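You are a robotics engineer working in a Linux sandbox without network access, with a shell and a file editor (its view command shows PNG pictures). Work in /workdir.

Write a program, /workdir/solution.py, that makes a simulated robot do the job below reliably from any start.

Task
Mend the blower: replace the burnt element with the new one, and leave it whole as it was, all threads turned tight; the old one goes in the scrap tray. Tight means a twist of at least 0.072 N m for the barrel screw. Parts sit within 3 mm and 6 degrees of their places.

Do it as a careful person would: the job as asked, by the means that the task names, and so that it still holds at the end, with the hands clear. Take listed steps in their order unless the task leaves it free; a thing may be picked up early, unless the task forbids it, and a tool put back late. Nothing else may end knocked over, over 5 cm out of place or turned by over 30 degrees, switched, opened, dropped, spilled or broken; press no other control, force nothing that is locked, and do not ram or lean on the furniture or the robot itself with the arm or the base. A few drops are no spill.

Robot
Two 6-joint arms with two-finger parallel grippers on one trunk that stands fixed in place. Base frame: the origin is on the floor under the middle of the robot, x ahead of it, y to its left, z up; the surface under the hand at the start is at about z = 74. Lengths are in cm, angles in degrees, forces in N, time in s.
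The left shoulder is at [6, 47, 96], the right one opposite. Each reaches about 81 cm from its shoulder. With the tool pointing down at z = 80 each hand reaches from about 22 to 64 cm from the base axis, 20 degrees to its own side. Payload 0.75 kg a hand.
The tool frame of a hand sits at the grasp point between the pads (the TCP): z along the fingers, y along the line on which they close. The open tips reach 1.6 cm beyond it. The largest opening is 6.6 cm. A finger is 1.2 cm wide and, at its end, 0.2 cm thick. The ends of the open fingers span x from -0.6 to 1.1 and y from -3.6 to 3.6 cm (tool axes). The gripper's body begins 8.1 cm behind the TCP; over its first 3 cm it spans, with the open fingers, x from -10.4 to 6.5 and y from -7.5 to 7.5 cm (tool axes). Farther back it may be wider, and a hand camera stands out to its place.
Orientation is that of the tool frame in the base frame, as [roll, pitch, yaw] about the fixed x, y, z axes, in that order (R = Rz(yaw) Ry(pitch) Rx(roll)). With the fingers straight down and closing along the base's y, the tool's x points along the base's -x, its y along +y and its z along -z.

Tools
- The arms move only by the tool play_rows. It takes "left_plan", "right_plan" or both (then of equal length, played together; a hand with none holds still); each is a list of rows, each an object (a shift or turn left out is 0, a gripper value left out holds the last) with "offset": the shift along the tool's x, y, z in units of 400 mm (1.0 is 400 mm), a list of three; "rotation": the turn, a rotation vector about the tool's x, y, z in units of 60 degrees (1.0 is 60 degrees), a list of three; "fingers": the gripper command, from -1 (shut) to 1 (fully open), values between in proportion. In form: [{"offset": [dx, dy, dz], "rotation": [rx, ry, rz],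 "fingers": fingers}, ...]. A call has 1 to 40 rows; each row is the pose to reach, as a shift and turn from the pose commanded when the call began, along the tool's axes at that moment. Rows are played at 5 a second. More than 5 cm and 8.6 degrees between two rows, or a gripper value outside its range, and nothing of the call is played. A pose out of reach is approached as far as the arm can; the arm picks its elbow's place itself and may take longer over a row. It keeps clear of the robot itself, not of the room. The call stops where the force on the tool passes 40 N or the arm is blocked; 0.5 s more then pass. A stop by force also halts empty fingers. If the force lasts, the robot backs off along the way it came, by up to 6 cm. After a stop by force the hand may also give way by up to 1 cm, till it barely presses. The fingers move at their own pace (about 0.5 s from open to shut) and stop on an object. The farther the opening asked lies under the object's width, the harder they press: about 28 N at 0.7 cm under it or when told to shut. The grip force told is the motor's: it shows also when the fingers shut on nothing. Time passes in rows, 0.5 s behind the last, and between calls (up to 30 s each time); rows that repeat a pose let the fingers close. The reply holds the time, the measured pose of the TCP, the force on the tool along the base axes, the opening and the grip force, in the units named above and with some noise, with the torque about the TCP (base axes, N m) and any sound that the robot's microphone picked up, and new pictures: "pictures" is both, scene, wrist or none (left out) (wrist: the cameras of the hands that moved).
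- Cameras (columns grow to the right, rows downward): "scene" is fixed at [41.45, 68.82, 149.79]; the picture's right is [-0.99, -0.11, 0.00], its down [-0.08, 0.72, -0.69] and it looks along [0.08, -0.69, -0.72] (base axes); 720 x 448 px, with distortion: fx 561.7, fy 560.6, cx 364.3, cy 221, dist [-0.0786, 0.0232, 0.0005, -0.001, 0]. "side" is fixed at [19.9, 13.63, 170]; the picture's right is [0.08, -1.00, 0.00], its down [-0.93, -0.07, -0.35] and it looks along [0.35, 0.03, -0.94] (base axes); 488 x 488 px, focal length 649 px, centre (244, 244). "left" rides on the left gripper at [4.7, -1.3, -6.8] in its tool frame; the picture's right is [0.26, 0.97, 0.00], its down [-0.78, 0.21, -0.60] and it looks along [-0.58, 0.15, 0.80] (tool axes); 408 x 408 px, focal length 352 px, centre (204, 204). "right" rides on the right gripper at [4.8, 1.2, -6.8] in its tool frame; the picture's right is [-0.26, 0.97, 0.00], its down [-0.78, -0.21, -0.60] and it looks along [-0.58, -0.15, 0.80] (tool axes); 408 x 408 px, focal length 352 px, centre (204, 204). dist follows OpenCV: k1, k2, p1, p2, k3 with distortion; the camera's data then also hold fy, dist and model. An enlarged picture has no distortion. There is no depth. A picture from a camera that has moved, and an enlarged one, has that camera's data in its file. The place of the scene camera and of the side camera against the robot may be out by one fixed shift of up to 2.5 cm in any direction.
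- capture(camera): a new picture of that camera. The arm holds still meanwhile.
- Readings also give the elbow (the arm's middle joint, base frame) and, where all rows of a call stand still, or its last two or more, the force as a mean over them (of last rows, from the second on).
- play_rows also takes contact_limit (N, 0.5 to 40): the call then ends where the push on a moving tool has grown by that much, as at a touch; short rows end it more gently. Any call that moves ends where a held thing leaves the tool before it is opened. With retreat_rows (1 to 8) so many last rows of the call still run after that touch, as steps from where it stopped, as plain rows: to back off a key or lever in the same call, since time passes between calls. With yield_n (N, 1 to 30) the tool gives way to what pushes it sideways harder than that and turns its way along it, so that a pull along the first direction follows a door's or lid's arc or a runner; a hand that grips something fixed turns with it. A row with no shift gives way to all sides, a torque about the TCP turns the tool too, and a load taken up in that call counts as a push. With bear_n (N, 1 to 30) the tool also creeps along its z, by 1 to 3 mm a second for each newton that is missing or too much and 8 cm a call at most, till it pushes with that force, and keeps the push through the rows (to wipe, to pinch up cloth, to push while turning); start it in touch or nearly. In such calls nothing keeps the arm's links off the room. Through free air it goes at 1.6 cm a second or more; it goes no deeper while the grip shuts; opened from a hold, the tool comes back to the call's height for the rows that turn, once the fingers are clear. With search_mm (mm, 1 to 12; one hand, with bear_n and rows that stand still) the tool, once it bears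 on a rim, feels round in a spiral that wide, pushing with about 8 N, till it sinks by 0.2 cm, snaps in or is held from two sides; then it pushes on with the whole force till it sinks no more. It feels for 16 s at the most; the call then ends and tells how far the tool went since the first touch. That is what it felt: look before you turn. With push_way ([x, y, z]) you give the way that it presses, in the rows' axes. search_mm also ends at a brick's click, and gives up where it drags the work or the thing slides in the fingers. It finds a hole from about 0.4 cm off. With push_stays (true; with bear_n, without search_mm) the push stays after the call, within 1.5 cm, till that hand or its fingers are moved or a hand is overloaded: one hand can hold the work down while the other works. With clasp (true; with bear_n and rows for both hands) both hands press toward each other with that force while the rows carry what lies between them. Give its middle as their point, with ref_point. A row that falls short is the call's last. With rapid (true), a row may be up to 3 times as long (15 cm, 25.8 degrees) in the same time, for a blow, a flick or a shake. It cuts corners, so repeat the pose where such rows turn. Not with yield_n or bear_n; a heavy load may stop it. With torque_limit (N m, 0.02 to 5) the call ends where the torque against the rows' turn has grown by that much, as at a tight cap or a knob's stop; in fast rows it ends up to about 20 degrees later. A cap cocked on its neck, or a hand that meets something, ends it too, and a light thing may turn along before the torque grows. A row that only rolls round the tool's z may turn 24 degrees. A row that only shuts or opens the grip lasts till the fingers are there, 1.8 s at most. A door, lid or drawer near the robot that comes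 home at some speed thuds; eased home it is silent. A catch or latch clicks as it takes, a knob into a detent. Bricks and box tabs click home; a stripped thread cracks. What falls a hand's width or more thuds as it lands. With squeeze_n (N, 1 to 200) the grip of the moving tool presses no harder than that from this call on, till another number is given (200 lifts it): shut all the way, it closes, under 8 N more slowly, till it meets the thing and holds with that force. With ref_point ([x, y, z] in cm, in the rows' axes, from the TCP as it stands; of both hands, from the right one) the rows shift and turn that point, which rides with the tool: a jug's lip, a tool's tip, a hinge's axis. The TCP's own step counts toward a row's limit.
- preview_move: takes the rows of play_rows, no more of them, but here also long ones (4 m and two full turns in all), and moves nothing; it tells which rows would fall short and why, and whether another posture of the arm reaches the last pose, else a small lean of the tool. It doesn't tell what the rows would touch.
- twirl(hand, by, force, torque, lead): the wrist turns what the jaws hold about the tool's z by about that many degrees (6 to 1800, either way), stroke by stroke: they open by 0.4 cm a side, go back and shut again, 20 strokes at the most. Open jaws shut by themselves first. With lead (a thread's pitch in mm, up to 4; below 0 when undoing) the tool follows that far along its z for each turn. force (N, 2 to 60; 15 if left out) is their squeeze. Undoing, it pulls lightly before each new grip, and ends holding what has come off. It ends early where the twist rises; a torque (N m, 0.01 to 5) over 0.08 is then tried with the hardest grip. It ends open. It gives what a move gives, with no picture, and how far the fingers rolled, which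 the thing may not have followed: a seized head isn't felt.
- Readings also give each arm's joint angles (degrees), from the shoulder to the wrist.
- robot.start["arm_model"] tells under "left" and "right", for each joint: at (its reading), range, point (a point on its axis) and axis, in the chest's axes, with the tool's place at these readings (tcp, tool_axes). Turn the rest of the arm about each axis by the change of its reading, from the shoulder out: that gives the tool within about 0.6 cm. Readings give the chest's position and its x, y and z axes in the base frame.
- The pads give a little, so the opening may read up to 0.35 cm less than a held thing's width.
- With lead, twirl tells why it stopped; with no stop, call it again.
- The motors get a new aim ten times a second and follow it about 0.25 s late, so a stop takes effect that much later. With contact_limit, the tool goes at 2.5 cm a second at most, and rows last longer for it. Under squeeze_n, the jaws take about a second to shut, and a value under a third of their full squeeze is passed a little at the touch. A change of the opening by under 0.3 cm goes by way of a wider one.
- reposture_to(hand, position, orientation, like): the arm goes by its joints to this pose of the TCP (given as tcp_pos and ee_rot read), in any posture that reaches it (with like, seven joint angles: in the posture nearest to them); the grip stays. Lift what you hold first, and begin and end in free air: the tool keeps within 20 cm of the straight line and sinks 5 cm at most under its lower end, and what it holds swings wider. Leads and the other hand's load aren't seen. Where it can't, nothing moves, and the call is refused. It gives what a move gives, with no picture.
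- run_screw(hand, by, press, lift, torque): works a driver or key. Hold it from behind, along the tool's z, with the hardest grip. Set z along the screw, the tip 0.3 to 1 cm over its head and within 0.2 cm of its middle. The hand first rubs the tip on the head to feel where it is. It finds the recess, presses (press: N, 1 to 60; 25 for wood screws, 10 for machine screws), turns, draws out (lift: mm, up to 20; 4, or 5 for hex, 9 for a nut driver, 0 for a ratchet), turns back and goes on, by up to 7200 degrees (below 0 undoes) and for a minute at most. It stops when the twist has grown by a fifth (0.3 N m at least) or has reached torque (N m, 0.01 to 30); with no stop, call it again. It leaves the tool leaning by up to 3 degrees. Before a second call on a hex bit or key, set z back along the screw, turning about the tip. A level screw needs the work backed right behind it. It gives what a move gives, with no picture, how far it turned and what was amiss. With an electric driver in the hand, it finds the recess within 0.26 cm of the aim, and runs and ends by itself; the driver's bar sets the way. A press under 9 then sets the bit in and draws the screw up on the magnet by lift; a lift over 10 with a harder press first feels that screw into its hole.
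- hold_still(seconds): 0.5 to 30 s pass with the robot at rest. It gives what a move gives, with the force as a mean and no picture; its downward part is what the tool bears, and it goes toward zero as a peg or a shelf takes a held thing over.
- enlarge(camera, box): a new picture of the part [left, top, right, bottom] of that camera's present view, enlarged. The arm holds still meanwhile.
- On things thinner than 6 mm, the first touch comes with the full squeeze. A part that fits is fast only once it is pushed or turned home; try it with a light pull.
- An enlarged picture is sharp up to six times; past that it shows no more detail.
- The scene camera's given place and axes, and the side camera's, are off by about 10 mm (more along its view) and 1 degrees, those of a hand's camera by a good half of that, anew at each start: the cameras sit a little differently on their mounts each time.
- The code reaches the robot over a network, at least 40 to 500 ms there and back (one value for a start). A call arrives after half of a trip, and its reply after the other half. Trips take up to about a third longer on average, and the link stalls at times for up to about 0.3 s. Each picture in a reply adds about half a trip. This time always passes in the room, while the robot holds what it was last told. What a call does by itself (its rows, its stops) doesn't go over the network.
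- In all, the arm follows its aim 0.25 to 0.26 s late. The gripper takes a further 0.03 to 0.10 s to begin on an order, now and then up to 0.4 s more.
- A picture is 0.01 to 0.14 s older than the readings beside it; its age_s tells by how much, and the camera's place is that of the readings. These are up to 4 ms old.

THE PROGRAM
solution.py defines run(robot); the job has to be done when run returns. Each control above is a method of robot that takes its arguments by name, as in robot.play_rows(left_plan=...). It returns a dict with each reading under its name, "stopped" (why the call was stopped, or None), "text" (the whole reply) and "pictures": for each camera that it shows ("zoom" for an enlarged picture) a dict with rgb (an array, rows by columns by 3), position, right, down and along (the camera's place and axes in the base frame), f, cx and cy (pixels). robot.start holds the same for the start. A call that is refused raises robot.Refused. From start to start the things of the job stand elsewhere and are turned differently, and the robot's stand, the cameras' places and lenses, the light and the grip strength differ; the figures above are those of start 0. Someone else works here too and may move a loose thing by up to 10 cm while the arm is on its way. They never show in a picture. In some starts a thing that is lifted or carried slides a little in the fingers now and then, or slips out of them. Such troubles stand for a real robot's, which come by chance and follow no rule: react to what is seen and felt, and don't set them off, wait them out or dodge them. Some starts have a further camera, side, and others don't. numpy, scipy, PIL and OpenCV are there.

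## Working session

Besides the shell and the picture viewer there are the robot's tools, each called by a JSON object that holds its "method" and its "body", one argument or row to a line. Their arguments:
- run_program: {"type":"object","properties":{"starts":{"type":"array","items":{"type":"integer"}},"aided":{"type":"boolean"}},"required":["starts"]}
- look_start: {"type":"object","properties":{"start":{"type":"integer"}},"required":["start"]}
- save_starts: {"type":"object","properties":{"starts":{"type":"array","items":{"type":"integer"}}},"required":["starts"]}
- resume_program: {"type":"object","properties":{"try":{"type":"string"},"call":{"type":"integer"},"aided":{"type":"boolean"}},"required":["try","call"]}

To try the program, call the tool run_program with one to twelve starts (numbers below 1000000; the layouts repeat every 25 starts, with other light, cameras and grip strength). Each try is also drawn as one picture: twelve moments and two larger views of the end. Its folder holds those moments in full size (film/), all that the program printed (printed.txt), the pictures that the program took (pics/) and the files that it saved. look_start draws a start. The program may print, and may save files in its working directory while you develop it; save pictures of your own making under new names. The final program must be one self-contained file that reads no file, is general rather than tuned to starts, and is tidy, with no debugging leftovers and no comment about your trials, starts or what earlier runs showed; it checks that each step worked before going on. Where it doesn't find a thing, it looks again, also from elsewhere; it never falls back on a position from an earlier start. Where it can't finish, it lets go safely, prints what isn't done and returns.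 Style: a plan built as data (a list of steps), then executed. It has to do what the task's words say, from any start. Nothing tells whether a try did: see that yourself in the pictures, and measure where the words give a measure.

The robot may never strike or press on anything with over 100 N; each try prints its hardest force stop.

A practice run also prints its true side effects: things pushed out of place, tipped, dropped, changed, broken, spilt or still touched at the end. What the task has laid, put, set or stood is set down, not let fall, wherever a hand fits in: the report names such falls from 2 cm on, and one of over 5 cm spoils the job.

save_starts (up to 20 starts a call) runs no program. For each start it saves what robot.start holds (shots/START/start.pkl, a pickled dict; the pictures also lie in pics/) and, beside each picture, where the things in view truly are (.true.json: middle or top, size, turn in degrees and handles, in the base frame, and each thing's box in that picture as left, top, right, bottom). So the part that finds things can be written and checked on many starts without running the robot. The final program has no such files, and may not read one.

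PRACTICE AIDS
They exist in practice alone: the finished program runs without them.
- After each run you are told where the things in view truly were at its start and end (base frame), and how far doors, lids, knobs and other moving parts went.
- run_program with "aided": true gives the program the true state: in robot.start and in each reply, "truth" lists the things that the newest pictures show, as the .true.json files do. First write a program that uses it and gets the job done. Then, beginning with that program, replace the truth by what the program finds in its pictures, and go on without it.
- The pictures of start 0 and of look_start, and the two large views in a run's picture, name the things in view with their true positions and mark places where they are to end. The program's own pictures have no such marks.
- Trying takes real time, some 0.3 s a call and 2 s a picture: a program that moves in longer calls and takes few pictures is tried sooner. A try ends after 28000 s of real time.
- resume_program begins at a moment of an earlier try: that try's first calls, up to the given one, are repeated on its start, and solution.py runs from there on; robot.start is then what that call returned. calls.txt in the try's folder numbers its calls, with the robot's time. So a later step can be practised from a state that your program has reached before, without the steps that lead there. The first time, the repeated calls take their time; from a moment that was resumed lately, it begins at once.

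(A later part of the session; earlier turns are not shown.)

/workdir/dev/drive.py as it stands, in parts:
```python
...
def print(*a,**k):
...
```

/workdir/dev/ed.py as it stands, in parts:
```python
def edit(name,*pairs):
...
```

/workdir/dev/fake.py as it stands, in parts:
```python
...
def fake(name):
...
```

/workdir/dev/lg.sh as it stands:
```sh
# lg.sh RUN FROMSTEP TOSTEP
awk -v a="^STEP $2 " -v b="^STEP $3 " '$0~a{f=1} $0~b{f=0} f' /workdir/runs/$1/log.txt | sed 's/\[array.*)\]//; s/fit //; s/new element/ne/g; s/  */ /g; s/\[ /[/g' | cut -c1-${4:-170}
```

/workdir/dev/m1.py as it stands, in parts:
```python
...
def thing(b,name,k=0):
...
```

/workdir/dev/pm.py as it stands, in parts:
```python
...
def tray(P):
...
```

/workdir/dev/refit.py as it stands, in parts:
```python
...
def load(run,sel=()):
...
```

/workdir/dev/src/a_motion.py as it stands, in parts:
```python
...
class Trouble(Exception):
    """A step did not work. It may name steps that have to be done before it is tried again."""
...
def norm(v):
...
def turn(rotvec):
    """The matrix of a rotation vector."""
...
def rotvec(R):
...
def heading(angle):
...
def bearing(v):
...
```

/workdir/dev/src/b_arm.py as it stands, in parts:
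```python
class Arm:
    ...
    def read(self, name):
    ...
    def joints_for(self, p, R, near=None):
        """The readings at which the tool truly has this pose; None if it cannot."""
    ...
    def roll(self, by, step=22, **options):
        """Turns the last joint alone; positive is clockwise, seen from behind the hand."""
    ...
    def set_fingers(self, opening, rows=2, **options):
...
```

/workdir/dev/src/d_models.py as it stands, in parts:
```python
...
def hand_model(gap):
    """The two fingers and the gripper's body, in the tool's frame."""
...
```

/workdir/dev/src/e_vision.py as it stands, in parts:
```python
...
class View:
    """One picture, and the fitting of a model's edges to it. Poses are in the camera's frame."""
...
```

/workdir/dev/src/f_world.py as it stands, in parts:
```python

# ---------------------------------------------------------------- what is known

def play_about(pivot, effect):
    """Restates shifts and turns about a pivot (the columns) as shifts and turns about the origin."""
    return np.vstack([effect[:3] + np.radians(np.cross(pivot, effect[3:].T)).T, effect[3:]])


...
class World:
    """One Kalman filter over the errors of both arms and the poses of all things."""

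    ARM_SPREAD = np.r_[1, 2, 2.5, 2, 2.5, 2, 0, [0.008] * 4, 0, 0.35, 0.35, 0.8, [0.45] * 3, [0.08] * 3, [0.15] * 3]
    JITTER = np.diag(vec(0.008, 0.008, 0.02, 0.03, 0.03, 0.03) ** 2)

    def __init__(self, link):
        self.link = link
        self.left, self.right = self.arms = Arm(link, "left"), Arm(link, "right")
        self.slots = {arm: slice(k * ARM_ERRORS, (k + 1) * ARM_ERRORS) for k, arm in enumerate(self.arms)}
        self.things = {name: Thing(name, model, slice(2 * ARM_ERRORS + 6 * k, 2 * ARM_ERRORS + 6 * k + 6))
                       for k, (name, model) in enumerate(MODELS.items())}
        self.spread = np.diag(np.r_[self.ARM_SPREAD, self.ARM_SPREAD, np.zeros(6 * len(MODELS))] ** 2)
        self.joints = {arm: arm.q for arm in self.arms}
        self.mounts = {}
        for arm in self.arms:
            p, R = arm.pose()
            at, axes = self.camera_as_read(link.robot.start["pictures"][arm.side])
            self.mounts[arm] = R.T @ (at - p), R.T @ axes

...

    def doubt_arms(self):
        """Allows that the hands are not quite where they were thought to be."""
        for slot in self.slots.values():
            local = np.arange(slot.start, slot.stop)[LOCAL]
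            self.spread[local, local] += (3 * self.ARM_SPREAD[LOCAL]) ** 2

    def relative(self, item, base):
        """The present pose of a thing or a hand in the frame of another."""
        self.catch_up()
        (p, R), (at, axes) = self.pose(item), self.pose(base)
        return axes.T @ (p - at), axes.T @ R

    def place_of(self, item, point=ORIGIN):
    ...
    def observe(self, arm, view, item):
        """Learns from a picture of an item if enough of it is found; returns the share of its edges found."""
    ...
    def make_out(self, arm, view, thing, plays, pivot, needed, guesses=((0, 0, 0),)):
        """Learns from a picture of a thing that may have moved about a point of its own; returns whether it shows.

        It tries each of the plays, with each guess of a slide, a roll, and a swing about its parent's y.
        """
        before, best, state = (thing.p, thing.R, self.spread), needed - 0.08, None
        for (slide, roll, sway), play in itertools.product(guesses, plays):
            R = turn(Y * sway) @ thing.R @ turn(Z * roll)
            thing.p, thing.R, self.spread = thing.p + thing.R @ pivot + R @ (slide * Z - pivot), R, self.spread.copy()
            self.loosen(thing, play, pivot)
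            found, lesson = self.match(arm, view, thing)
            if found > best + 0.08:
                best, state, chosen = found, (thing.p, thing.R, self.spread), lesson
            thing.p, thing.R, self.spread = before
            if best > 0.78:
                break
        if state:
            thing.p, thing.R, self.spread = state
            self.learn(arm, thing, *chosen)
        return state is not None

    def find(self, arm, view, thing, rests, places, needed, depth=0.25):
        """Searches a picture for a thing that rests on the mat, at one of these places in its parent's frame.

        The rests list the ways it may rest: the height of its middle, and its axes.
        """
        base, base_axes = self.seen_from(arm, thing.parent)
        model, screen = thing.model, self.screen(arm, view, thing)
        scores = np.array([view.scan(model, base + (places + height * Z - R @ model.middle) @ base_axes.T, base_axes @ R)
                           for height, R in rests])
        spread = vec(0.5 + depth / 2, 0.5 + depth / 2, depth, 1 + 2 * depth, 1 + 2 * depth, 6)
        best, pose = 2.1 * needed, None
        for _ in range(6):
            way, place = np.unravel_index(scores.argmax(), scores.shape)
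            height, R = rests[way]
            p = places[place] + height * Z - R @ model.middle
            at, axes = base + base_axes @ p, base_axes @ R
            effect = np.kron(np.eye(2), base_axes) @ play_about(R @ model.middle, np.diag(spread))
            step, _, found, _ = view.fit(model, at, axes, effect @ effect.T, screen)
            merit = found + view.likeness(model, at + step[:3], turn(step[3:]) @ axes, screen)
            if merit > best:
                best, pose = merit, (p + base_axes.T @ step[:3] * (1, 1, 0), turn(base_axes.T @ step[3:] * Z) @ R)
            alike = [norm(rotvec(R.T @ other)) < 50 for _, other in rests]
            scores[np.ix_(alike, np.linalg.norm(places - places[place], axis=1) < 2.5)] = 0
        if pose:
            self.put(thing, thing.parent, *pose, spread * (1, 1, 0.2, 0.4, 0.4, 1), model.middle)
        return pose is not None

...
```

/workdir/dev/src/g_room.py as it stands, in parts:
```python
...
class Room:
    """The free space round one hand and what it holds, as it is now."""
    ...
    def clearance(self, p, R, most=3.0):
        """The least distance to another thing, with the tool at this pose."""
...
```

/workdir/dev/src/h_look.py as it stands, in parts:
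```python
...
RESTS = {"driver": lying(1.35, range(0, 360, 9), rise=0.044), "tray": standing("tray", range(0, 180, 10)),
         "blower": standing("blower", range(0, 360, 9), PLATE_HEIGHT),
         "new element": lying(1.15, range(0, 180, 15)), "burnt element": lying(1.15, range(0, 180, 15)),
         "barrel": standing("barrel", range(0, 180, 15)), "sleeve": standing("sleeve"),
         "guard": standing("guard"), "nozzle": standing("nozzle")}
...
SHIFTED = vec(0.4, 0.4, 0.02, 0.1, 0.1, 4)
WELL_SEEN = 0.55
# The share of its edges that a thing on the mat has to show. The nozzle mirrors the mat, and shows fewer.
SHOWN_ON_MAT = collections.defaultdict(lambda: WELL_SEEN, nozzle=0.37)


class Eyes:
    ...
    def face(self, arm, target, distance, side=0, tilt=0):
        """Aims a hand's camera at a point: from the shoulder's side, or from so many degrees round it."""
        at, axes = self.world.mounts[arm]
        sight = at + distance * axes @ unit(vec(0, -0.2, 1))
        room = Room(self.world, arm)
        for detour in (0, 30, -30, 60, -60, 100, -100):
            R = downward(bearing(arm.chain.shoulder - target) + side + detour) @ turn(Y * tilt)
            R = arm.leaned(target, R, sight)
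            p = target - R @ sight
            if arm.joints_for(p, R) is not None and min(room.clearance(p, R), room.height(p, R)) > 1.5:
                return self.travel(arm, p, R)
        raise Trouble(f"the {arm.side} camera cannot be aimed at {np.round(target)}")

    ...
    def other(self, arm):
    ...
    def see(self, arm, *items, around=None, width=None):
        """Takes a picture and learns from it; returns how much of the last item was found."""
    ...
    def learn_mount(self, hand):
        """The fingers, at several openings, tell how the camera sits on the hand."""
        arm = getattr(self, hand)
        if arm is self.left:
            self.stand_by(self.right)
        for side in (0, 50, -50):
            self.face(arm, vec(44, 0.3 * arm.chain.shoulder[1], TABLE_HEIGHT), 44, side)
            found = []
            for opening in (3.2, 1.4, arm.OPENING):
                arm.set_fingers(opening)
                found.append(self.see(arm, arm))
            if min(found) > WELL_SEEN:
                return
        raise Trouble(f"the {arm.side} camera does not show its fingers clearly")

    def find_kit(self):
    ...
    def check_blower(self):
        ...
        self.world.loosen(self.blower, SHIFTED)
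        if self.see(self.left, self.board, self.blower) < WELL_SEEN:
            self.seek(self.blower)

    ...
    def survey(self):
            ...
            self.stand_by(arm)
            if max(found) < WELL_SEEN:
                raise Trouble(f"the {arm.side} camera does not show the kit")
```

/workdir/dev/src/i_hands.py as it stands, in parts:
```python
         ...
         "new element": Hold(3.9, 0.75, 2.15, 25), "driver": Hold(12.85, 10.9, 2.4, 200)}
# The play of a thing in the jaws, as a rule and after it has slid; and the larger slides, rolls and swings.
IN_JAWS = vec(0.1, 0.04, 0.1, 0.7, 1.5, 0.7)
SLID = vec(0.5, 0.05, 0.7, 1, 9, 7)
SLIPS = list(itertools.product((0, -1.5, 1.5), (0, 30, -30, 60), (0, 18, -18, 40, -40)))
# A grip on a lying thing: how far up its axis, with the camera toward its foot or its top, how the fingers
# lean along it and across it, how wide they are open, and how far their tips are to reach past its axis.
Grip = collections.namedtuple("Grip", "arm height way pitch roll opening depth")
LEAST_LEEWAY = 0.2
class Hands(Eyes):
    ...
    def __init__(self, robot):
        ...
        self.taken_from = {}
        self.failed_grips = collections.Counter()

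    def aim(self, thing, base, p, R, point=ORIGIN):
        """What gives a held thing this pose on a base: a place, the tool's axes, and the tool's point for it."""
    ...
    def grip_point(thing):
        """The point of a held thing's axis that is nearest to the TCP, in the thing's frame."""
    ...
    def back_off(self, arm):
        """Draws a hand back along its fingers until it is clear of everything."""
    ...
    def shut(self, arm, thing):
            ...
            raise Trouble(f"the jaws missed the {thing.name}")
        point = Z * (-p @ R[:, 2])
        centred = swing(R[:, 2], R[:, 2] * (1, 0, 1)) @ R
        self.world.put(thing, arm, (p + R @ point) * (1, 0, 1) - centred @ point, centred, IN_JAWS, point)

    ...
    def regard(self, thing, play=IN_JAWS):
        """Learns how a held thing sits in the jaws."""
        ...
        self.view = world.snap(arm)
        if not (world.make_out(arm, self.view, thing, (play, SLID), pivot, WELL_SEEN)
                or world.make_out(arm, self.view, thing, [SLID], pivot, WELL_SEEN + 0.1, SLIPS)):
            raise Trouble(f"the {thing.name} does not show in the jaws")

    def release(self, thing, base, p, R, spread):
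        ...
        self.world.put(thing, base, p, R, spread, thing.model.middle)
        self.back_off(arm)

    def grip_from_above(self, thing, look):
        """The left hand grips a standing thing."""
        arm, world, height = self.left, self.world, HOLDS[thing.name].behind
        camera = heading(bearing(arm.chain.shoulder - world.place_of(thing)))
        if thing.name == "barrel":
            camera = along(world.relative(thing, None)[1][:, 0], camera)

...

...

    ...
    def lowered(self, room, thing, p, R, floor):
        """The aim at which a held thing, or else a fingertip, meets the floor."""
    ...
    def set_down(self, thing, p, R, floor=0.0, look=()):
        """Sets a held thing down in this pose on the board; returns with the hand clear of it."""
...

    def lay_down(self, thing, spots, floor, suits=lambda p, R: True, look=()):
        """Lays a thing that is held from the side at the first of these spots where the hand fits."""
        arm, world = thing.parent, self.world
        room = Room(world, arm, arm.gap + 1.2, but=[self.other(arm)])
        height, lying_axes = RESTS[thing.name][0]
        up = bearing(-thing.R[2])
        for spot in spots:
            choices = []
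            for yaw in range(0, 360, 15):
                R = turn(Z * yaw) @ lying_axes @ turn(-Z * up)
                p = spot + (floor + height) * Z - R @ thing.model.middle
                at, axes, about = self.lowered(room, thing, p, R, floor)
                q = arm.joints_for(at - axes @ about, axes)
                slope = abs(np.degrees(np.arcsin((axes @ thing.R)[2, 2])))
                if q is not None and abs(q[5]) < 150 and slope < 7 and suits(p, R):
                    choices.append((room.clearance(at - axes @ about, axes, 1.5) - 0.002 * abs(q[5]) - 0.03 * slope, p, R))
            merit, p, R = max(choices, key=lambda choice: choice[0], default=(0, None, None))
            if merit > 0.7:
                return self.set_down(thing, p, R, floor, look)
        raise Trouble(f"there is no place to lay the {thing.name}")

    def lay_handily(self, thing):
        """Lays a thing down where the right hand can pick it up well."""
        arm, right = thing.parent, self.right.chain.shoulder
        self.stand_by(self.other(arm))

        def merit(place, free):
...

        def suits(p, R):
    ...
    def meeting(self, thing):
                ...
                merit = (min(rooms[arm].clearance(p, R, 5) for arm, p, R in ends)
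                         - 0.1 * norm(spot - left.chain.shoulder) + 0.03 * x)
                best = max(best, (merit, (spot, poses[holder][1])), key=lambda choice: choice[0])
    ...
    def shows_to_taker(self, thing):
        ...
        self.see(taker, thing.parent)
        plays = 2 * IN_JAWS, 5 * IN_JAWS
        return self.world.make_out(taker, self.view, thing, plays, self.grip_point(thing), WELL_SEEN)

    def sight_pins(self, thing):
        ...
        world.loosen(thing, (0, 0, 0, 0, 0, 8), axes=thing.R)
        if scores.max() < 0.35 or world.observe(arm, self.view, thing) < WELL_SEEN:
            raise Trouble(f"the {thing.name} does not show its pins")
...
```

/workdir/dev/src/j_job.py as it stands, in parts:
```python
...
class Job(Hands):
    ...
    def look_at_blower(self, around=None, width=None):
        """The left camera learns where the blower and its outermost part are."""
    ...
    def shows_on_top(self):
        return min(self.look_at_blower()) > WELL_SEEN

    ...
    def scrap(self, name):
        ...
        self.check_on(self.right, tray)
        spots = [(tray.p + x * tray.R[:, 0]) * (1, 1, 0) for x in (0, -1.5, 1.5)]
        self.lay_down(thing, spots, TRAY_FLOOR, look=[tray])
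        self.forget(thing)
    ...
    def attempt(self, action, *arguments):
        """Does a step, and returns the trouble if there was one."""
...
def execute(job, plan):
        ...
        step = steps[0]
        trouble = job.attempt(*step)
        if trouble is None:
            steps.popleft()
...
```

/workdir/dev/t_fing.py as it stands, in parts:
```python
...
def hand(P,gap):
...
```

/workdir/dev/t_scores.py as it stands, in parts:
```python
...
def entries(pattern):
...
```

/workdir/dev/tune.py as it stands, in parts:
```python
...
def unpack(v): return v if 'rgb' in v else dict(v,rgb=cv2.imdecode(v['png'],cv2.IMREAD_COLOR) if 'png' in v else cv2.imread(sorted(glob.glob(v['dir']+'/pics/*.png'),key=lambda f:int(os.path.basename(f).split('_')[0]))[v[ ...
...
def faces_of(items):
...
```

View /workdir/pics/a.png

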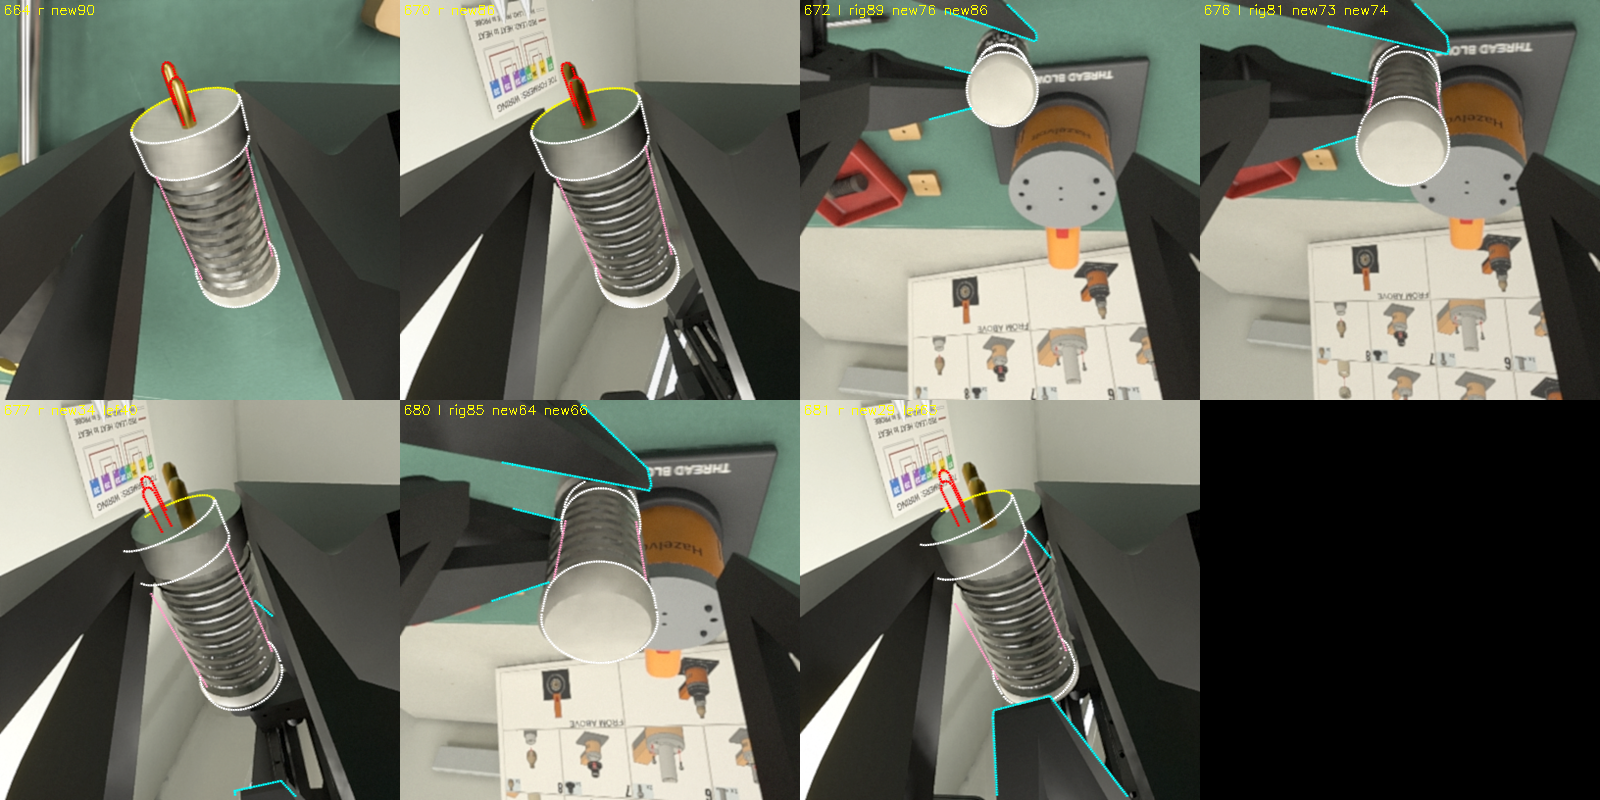

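```bash
cd /workdir; python3 - <<'E'
exec(open('/workdir/dev/ed.py').read())
edit('f_world.py',
('''    ARM_SPREAD = np.r_[1, 2, 2.5, 2, 2.5, 2, 0, [0.008] * 4, 0, 0.35, 0.35, 0.8, [0.45] * 3, [0.08] * 3, [0.15] * 3]
''','''    ARM_SPREAD = np.r_[1, 2, 2.5, 2.3, 2.5, 2, 0, 0.007, 0.008, 0.018, 0.012, 0,
                       0.4, 0.4, 0.8, [0.45] * 3, [0.08] * 3, [0.15] * 3]
'''),
('''        self.mounts = {}
''','''        self.retries = 0
        self.mounts = {}
'''),
(('    def doubt_arms(self):','    def relative'),'''    def doubt(self, arm, part, factor):
        """Allows that what was learnt of an arm is off, by a multiple of what is usual."""
        index = np.arange(len(self.spread))[self.slots[arm]][part]
        self.spread[index, index] += (factor * self.ARM_SPREAD[part]) ** 2

    def enough(self, share=WELL_SEEN):
        """The share of its edges that a thing has to show; a little less each time that a step is tried again."""
        return share - 0.025 * self.retries

'''),
('''def play_about(''','''WELL_SEEN = 0.55


def play_about('''),
('''# ---------------------------------------------------------------- what is known

''','''# ---------------------------------------------------------------- what is known

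'''),
('''(thing.p, thing.R, self.spread), needed - 0.08, None''','''(thing.p, thing.R, self.spread), self.enough(needed) - 0.08, None'''),
('''best, pose = 2.1 * needed, None''','''best, pose = 2.1 * self.enough(needed), None'''))
edit('h_look.py',
('''WELL_SEEN = 0.55
''',''),
('''        for detour in (0, 30, -30, 60, -60, 100, -100):''','''        for detour in np.roll((0, 30, -30, 60, -60, 100, -100), -self.world.retries):'''),
('''            found = []
            for opening in (3.2, 1.4, arm.OPENING):
                arm.set_fingers(opening)
                found.append(self.see(arm, arm))
            if min(found) > WELL_SEEN:
                return
''','''            found = []
            for opening in (arm.OPENING, 3.2, 1.4, arm.OPENING):
                arm.set_fingers(opening, 3)
                found.append(self.see(arm, arm))
            if min(found) > self.world.enough(0.72):
                return
            self.world.doubt(arm, MOUNT, 1)
'''),
('''        if self.see(self.left, self.board, self.blower) < WELL_SEEN:''','''        if self.see(self.left, self.board, self.blower) < self.world.enough():'''),
('''            if max(found) < WELL_SEEN:''','''            if max(found) < world.enough():'''))
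edit('i_hands.py',
('''SLIPS = list''','''# The same, as it seems to the camera of the other hand.
FROM_AFAR = vec(0.1, 0.1, 0.1, 0, 0, 0)
SLIPS = list'''),
('''# The play of a thing in the jaws, as a rule and after it has slid; and the larger slides, rolls and swings.
IN_JAWS = vec(0.1, 0.04, 0.1, 0.7, 1.5, 0.7)
SLID = vec(0.5, 0.05, 0.7, 1, 9, 7)
# The same, as it seems to the camera of the other hand.
FROM_AFAR = vec(0.1, 0.1, 0.1, 0, 0, 0)
SLIPS = list(itertools.product((0, -1.5, 1.5), (0, 30, -30, 60), (0, 18, -18, 40, -40)))
''','''# The play of a thing in the jaws, as a rule and after it has slid; and the larger slides, rolls and swings.
IN_JAWS = vec(0.1, 0.04, 0.1, 0.7, 1.5, 0.7)
SLID = vec(0.5, 0.05, 0.7, 1, 9, 7)
SLIPS = list(itertools.product((0, -1.5, 1.5), (0, 30, -30, 60), (0, 18, -18, 40, -40)))
BETWEEN_HANDS = vec(0.08, 0.08, 0.08, 0, 0, 0)
'''),
('''        self.failed_grips = collections.Counter()
''','''        self.failed_grips = collections.Counter()
        self.chance = np.random.default_rng(0)
'''),
('''        point = Z * (-p @ R[:, 2])
        centred = swing''','''        self.centre(thing, arm, p, R)

    def centre(self, thing, arm, p, R):
        """Takes a thing to ride with a hand, drawn from this pose to the middle between the jaws."""
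        point = Z * (-p @ R[:, 2])
        centred = swing'''),
('''        if not (world.make_out(arm, self.view, thing, (play, SLID), pivot, WELL_SEEN)
                or world.make_out(arm, self.view, thing, [SLID], pivot, WELL_SEEN + 0.1, SLIPS)):
            raise''','''        if world.make_out(arm, self.view, thing, (play, SLID), pivot, WELL_SEEN):
            return
        self.centre(thing, arm, thing.p, thing.R)
        if not world.make_out(arm, self.view, thing, [SLID], pivot, WELL_SEEN + 0.1, SLIPS):
            raise'''),
('''        camera = heading(bearing(arm.chain.shoulder - world.place_of(thing)))
''','''        camera = heading(bearing(arm.chain.shoulder - world.place_of(thing)) + (0, 35, -35)[world.retries % 3])
'''),
(('    def lay_down(','    def lay_handily'),'''    def lay_down(self, thing, spots, floor, suits=lambda p, R: True, look=()):
        """Lays a thing that is held from the side at the first of these spots that is roomy, or else the best."""
        arm, world = thing.parent, self.world
        room = Room(world, arm, arm.gap + 1.2, but=[self.other(arm)])
        height, lying_axes = RESTS[thing.name][0]
        up, best, pose = bearing(-thing.R[2]), -np.inf, None
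        for spot in spots:
            for yaw in range(0, 360, 15):
                R = turn(Z * yaw) @ lying_axes @ turn(-Z * up)
                p = spot + (floor + height) * Z - R @ thing.model.middle
                at, axes, about = self.lowered(room, thing, p, R, floor)
                q = arm.joints_for(at - axes @ about, axes)
                slope = abs(np.degrees(np.arcsin((axes @ thing.R)[2, 2])))
                fall = at[2] - room.floor - floor - height
                if q is not None and abs(q[5]) < 150 and slope < 15 and fall < 1.7 and suits(p, R):
                    free = room.clearance(at - axes @ about, axes, 1.5)
                    merit = free - 0.002 * abs(q[5]) - 0.03 * slope - max(slope / 7 - 1, 0)
                    if free > 0.3 and merit > best:
                        best, pose = merit, (p, R)
            if best > 0.7:
                break
        if pose is None:
            raise Trouble(f"there is no place to lay the {thing.name}")
        self.set_down(thing, *pose, floor, look)

'''),
('''- 0.1 * norm(spot - left.chain.shoulder) + 0.03 * x)''','''- 0.1 * norm(spot - left.chain.shoulder) + 0.03 * x + 1.5 * self.chance.random() * (world.retries > 0))'''),
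('''        plays = 2 * IN_JAWS, 5 * IN_JAWS
        return self.world.make_out(taker, self.view, thing, plays, self.grip_point(thing), WELL_SEEN)
''','''        return any(self.world.make_out(taker, self.view, thing, [play], self.grip_point(thing), needed)
                   for play, needed in ((IN_JAWS + BETWEEN_HANDS, 0.5), (SLID + 2 * BETWEEN_HANDS, 0.6)))
'''),
('''        if scores.max() < 0.35 or world.observe(arm, self.view, thing) < WELL_SEEN:''','''        if scores.max() < world.enough(0.35) or world.observe(arm, self.view, thing) < world.enough():'''))
edit('j_job.py',
('''min(self.look_at_blower()) > WELL_SEEN''','''min(self.look_at_blower()) > self.world.enough()'''),
('''        spots = [(tray.p + x * tray.R[:, 0]) * (1, 1, 0) for x in (0, -1.5, 1.5)]
''','''        spots = [(tray.p + tray.R @ (x, y, 0)) * (1, 1, 0) for y in (0, -0.9, 0.9) for x in (0, -1.2, 1.2, -2.4, 2.4)]
'''),
('''            self.back_off(arm)
        self.world.doubt_arms()
''','''            self.back_off(arm)
            self.world.doubt(arm, LOCAL, 3)
'''),
('''        trouble = job.attempt(*step)
''','''        job.world.retries = setbacks[step]
        trouble = job.attempt(*step)
'''))
E
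python3 dev/lint.py; python3 - <<'E'
exec(open('/workdir/dev/t_scores.py').read().rsplit('\nif __'+'name__',1)[0])
S=collections.defaultdict(list)
for e,n,fd,key in entries('07[59]_*'):
    if key[2]!='other' or key[3] or (key[1]=='right' and n=='new element' and '103' in e['run']): continue
    S[key].append((e,n))
for key in S:
    out=[]
    for e,n in S[key][::max(1,len(S[key])//35)]:
        i=[i for i in e['items'] if i[0]==n][0]; p,R=i[1:3]; g,hp,hR=e['hands'][1 if e['arm']=='left' else 0]
        v=View(unpack(e['view'])); scr=Screen(faces_of([(MODELS[k],*pr) for k,pr in e['all'].items() if k!=n]),faces_of([(hand_model(g),a,b) for g,a,b in e['hands']]))
        piv=Z*((hp-p)@R[:,2]); eff=np.kron(np.eye(2),hR)@play_about(hR.T@R@piv,np.diag(IN_JAWS+BETWEEN_HANDS))
        st,cov,f,c=v.fit(MODELS[n],p,R,eff@eff.T+np.diag(vec(.04,.04,.04,.1,.1,.1)**2),scr); out.append((f,*np.abs(hR.T@st[3:])))
    A=np.array(out); print(key,len(A),np.percentile(A[:,0],[0,10,25,50]),'tilt90',np.percentile(A[:,1:],90,axis=0))
E
```

```text
unused look_over None
2265 lines; longest 129 ; over 120: 9
('driver', 'left', 'other', '') 40 [0.64 0.83 0.89 0.93] tilt90 [0.31 0.4  0.42]
('driver', 'right', 'other', '') 40 [0.5  0.93 0.95 0.96] tilt90 [0.16 0.72 0.15]
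('burnt element', 'right', 'other', '') 63 [0.65 0.71 0.74 0.77] tilt90 [0.39 0.98 0.3 ]
('new element', 'left', 'other', '') 62 [0.68 0.81 0.87 0.9 ] tilt90 [0.04 0.82 1.  ]
('new element', 'right', 'other', '') 37 [0.77 0.8  0.82 0.83] tilt90 [0.31 0.82 0.18]
```

```bash
cd /workdir; cat > dev/t_regard.py <<'E'
exec(open('/workdir/dev/t_scores.py').read().rsplit('\nif __'+'name__',1)[0])
exec(open('/workdir/dev/fake.py').read())
for run,c,name in (('079_start123',243,'driver'),('079_start123',256,'driver'),('079_start103',721,'new element'),('079_start103',730,'new element')):
    job=fake('%s/c%d.pkl'%(run,c)); e=load(run,[str(c)])[0]; v=View(unpack(e['view'])); job.world.snap=lambda *a:v; t=job.world[name]
    print(c,t.p,rotvec(t.R),end=' -> ')
    try: job.regard(t); print(t.p,rotvec(t.R),[round(i[5],2) for i in LOG[-1]['items']])
    except Trouble as x: print(x,[round(i[5],2) for i in LOG[-1]['items']])
E
python3 dev/t_regard.py; sh dev/lg.sh 079_start119 9 13 150 | sed 's/ sat .* at / at /' | head -120
```

```text
243 [10.99  0.    0.28] [ 92.7  -50.1  -93.11] -> the driver does not show in the jaws [0.41, 0.47, 0.43, 0.45, 0.48, 0.3, 0.22, 0.47, 0.53, 0.55, 0.45, 0.06, 0.61, 0.58, 0.32, 0.36, 0.21, 0.6, 0.61, 0.57, 0.36, 0.25, 0.37, 0.28, 0.39, 0.37, 0.1, 0.57, 0.57, 0.37, 0.49, 0.13, 0.62, 0.34, 0.24, 0.46, 0.05, 0.61, 0.57, 0.21, 0.21, 0.05, 0.44, 0.37, 0.24, 0.25, 0.29, 0.58, 0.55, 0.29, 0.48, 0.28, 0.59, 0.38, 0.28, 0.35, 0.23, 0.61, 0.6, 0.32, 0.3, 0.32]
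256 [10.99  0.    0.28] [ 92.7  -50.1  -93.11] -> the driver does not show in the jaws [0.4, 0.46, 0.47, 0.41, 0.21, 0.27, 0.13, 0.6, 0.51, 0.49, 0.44, 0.13, 0.65, 0.6, 0.36, 0.34, 0.28, 0.59, 0.62, 0.33, 0.35, 0.19, 0.41, 0.36, 0.51, 0.36, 0.19, 0.59, 0.56, 0.41, 0.39, 0.15, 0.64, 0.6, 0.35, 0.39, 0.22, 0.6, 0.47, 0.62, 0.14, 0.21, 0.41, 0.38, 0.39, 0.26, 0.12, 0.5, 0.5, 0.48, 0.47, 0.15, 0.61, 0.13, 0.27, 0.38, 0.13, 0.59, 0.47, 0.27, 0.29, 0.37]
721 [0.64 0.36 3.8 ] [ 138.56 -104.34    2.06] -> [ 0.67 -0.09  3.74] [ 138.04 -111.54   -8.81] [0.53, 0.51, 0.87]
730 [0.64 0.36 3.8 ] [ 138.56 -104.34    2.06] -> [ 0.66 -0.07  3.74] [ 137.37 -111.81   -8.32] [0.53, 0.53, 0.88]
STEP 9 undo 0 call 103 t 157.3 real 176
 > 103 pick_lying driver
 grip right [10.9 1. 0. 0. 4. 1.6] depth 1.19 lean 3 leeway 0.50 at [-11.53 -24.08 1.31] -90 cpu 1.7
 shut 113 right driver gap [2.56] h 10.84 off [-0. -0.01 0.45] axis [-1. -0. -0.]
 > 115 hand_over driver
 shut 131 left driver gap [2.25] h 12.96 off [-0. 0.05 0. ] axis [-0. 0. -1.]
 sight 139 [-0.09 -0.06 13. ] d [0.05 -0.06 0.03] roll -100 gap 2.25 [0.6, 0.57, 0.97]
TOUCH [0.2 -0.15 0.03] tip [-0.09 -0.06 13.03] d [-0. 0. 0.03]
 stroke 163 n 14 0 -1 False M -0.01 q7 136 pre [0.31 0.32 0.51] at [0.13 0.03 0.51] blo97
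 stroke 176 n 11 0 -1 False M -0.05 q7 135 pre [0.26 0.07 0.57] at [0.06 -0.01 0.59] blo
 stroke 186 n 8 0 -1 False M 0.01 q7 135 pre [0.24 0.07 0.62] at [0.05 -0.01 0.64] blo
 stroke 199 n 10 0 -1 False M 0.04 q7 135 pre [0.17 0.11 0.67] at [0.02 -0.01 0.67] bl
 stroke 211 n 9 0 -1 False M 0.02 q7 135 pre [0.2 0.16 0.72] at [0.01 0.01 0.75] blo98 bo
 stroke 223 n 9 0 -1 False M 0.01 q7 135 pre [0.17 0.1 0.81] at [0.01 -0.01 0.81] blo
 stroke 241 n 15 0 -1 False M 0.01 q7 135 pre [0.15 0.15 0.83] at [0. 0.01 0.85] blo97 boa0
 stroke 251 n 7 0 -1 False M 0.01 q7 135 pre [0.13 0.12 0.93] at [0.01 -0. 0.95] blo98 
 stroke 262 n 8 0 -1 False M -0.02 q7 134 pre [0.17 0.12 0.92] at [0.02 0. 0.94] blo98 boa
 stroke 274 n 10 0 -1 False M 0.02 q7 135 pre [0.11 0.14 0.95] at [-0.01 0.01 0.98] blo9
STEP 10 undo 1 call 277 t 397.8 real 507
 sight 280 [-0.05 -0.01 12.96] d [0.03 -0.07 0.03] roll -100 gap 2.25 [0.6, 0.57, 1.0]
TOUCH [0.01 -0.2 -0.06] tip [-0.05 -0.01 12.89] d [0. -0. -0.06]
 stroke 300 n 8 1 -1 False M 0.01 q7 133 pre [0.21 0.03 0.57] at [0.07 -0.02 0.57] blo
 stroke 312 n 10 1 -1 False M -0.03 q7 135 pre [0.22 0.04 0.63] at [0.04 -0. 0.66] bl
 stroke 328 n 14 1 -1 False M -0.02 q7 135 pre [0.18 0.05 0.69] at [0.04 -0.01 0.7 ] 
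 stroke 344 n 14 1 -1 False M 0.01 q7 135 pre [0.14 0.04 0.74] at [-0.01 -0.01 0.73] 
 stroke 353 n 6 1 -1 False M -0.03 q7 135 pre [0.18 0.08 0.83] at [-0. 0. 0.83] blo97 boa0
 stroke 364 n 9 1 -1 False M 0.0 q7 134 pre [0.16 0.1 0.88] at [0.04 0. 0.89] blo97 boa0
 stroke 376 n 9 1 -1 False M -0.02 q7 135 pre [0.13 0.07 0.96] at [0.01 -0. 0.95] blo96
at [0.01 0.06 1.23] blo97 boa0 bar97 [84.9, 84.8]
at [0.04 -0. 1.24] blo97 boa0 bar97 [84.9, 84.8]
at [0. -0.06 1.24] blo97 boa0 bar97 [84.9, 84.8]
 stroke 403 n 25 1 -1 False M 0.01 q7 134 pre [0.27 0.1 1.3 ] at [0.16 0.03 1.29] blo96 boa0 bar100 [84.9, 84.9]
 sight 409 [-0.06 -0.05 12.71] d [0.03 -0.12 -0.14] roll -102 gap 2.25 [0.53, 0.53, 0.53, 0.31, 0.13, 0.06, 0.08, 0.8, 0.93]
TOUCH [0.13 -0.17 0.38] tip [-0.07 -0.05 13.09] d [-0.01 0. 0.38]
 stroke 427 n 9 1 -1 False M 0.01 q7 133 pre [0.21 -0.03 1.01] at [0.08 -0.02 0.99] bl
 stroke 436 n 6 1 -1 False M -0.02 q7 135 pre [0.2 0.06 1.03] at [0.05 0. 1. ] blo96 bo
 stroke 450 n 11 1 -1 False M 0.01 q7 135 pre [0.21 0.08 1.01] at [0.05 0. 1. ] blo97 boa
STEP 11 put_back driver call 453 t 627.8 real 815
 > 453 hand_over driver
 shut 467 right driver gap [2.56] h 10.91 off [0. 0.02 0.36] axis [-1. -0. 0.]
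 at put_back:212 > set_down:192 > regard:83 > lose:177 call 486
Setback in 'put back driver': the driver has left the jaws
STEP - recover call 486 t 680.0 real 884
 ! call 490 stopped in row 4 (right hand): the held thing left the tool; the commanded pose is now the
 at recover:341 > part_hands:57 > stand_by:52 > travel:47 > sweep:157 > follow:132 > play:39 > play:121 > send:100 call 490
STEP 11 put_back driver call 490 t 685.8 real 892
 > 490 locate driver
 > 490 seek driver
 > 494 pick_lying driver
 grip right [10.9 1. 0. 0. 4. 1.6] depth 1.18 lean 3 leeway 0.50 at [-11.63 -24.85 1.32] -86 cpu 1.5
 shut 502 right driver gap [2.54] h 10.90 off [-0. -0.07 0.5 ] axis [-1. 0. -0.]
 = 514 blower err[-0.17 0.52 0.22] tilt 0.1/0 yaw 1/-90.0; driver err[-0.08 0.21 -0.08] tilt 87.1/22 yaw -90/89.0
STEP 12 take_off barrel call 514 t 728.9 real 941
 > 514 pull_off barrel
 shut 524 left barrel gap [3.23] h 6.21 off [-0.03 0.01 -0. ] axis [0. -0. -1.]
 gauge 528 barrel [0.01 -0.02 0.37] [0.12 0.03 -0.06] blo93 boa0 sle100 bar96 F [1.1, -0.9, -7.1]
 at take_off:85 > pull_off:66 call 529
Setback in 'take off barrel': the barrel does not come off
STEP - recover call 529 t 746.3 real 958
 > 536 check_blower
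STEP - undo 0 call 538 t 760.2 real 970
 > 538 pick_lying driver
 grip right [10.9 1. 0. 0. 4. 1.6] depth 1.13 lean 3 leeway 0.50 at [-11.36 -23.95 1.27] -91 cpu 1.8
 shut 547 right driver gap [2.56] h 10.86 off [-0. 0. 0.54] axis [-1. -0. -0.]
 > 549 hand_over driver
 shut 566 left driver gap [2.27] h 12.77 off [-0.02 -0.02 0. ] axis [-0. 0. -1.]
 sight 574 [-0.23 0.01 12.79] d [0.07 -0.03 0.07] roll -85 gap 2.27 [0.93, 1.0]
TOUCH [0.05 0.02 -0.05] tip [-0.23 0.01 12.75] d [0. -0. -0.05]
at [0.13 -0.03 1.16] blo92 boa0 bar100 [84.9]
at [0.27 -0.03 1.13] blo92 boa0 bar100 [84.9]
at [0.19 -0.03 1.12] blo92 boa0 bar100 [84.9]
 ! call 601 stopped in row 3 (left hand): the torque grew by the amount asked; the commanded pose is n
 ! call 602 stopped in row 4 (left hand): the torque grew by the amount asked; the commanded pose is n
 stroke 602 n 19 0 -1 True M -0.07 q7 -107 pre [0.3 -0.13 1.07] at [0.15 -0.14 1.07]
STEP - undo 1 call 605 t 855.1 real 1089
 sight 609 [-0.31 -0.17 12.85] d [0.08 -0.14 0.12] roll -72 gap 2.33 [0.87, 1.0]
TOUCH [0.01 0.03 -0.02] tip [-0.31 -0.17 12.83] d [0. -0. -0.02]
at [-0.02 -0.01 1.22] blo97 boa0 bar96 [84.9, 84.9]
at [0.21 -0.02 1.07] blo97 boa0 bar96 [84.9, 84.9]
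 ! call 637 stopped in row 3 (left hand): the torque grew by the amount asked; the commanded pose is n
 ! call 638 stopped in row 5 (left hand): the torque grew by the amount asked; the commanded pose is n
 stroke 638 n 20 1 -1 True M -0.03 q7 -98 pre [0.47 0.02 1.04] at [0.47 0.08 1.05] blo97 boa0 bar95 [84.9, 84.9]
 sight 645 [-0.64 -0.26 12.87] d [-0.33 -0.09 0.05] roll -57 gap 2.52 [0.65, 0.72, 1.0]
 > 645 hand_over driver
 shut 658 right driver gap [2.62] h 10.88 off [-0. -0. 0.45] axis [-1. -0. -0.]
 > 664 hand_over driver
 shut 679 left driver gap [2.56] h 12.77 off [-0.01 -0.04 -0. ] axis [-0. 0. -1.]
 sight 686 [0.01 -0.01 12.91] d [0.08 -0.04 0.07] roll -56 gap 2.56 [0.63, 0.61, 1.0]
TOUCH [0.11 -0.07 -0.03] tip [0.01 -0.01 12.88] d [0. -0. -0.03]
 ! call 705 stopped in row 4 (left hand): the torque grew by the amount asked; the commanded pose is n
 stroke 706 n 10 1 -1 False M 0.0 q7 -58 pre [-0.01 -0.29 1.06] at [-0.01 -0.04 1.06] 
 stroke 716 n 8 1 -1 False M -0.02 q7 134 pre [0.21 0.03 1. ] at [0.07 -0. 1. ] blo96 boa0 
at [0.01 0.11 1.29] blo92 boa0 bar99 [84.9, 84.9]
 stroke 728 n 10 1 -1 False M -0.01 q7 135 pre [0.18 -0.06 1. ] at [0.07 -0.01 0.97] blo
 stroke 738 n 8 1 -1 False M -0.02 q7 134 pre [0.17 -0.01 0.99] at [0.06 -0.01 0.98] bl
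 stroke 753 n 12 1 -1 False M -0.02 q7 135 pre [0.1 0.02 0.99] at [0. -0. 1.] blo96 boa0 b
STEP - put_back driver call 756 t 1055.9 real 1365
 > 756 hand_over driver
 shut 772 right driver gap [2.52] h 10.76 off [-0. -0.01 0.36] axis [-1. -0. -0.]
 = 790 blower err[-0.21 0.51 0.21] tilt 0.1/0 yaw 1/-90.0; driver err[-0.31 0.19 -0.09] tilt 87.2/65 yaw -90/87.0
STEP 12 take_off barrel call 790 t 1114.5 real 1439
 > 790 pull_off barrel
 shut 804 left barrel gap [3.23] h 6.08 off [-0.02 -0.02 -0. ] axis [0. 0. -1.]
 gauge 808 barrel [0.02 -0.08 0.71] [-1.06 -0.07 -0.23] blo93 boa0 sle100 bar96 F [1.3, -1.9, -5.9]
 = 820 blower err[-0.19 0.4 0.22] tilt 0.1/0 yaw 1/-90.0; barrel err[-0.35 0.18 0.15] tilt 0.1/0 yaw -89/178.0
```

```bash
cd /workdir; ls; wc -l dev/src/*; cat dev/cfg.json; cat solution.py
```

```text
dev
pics
runs
shots
solution.py
start0
   211 dev/src/a_motion.py
   205 dev/src/b_arm.py
   119 dev/src/c_shapes.py
   128 dev/src/d_models.py
   188 dev/src/e_vision.py
   270 dev/src/f_world.py
    85 dev/src/g_room.py
   227 dev/src/h_look.py
   393 dev/src/i_hands.py
   439 dev/src/j_job.py
  2265 total
{"verb":1,"cap":4000}
exec(open('/workdir/dev/S.py').read()); exec(open('/workdir/dev/dbg.py').read()); exec(open('/workdir/dev/drive.py').read())
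```

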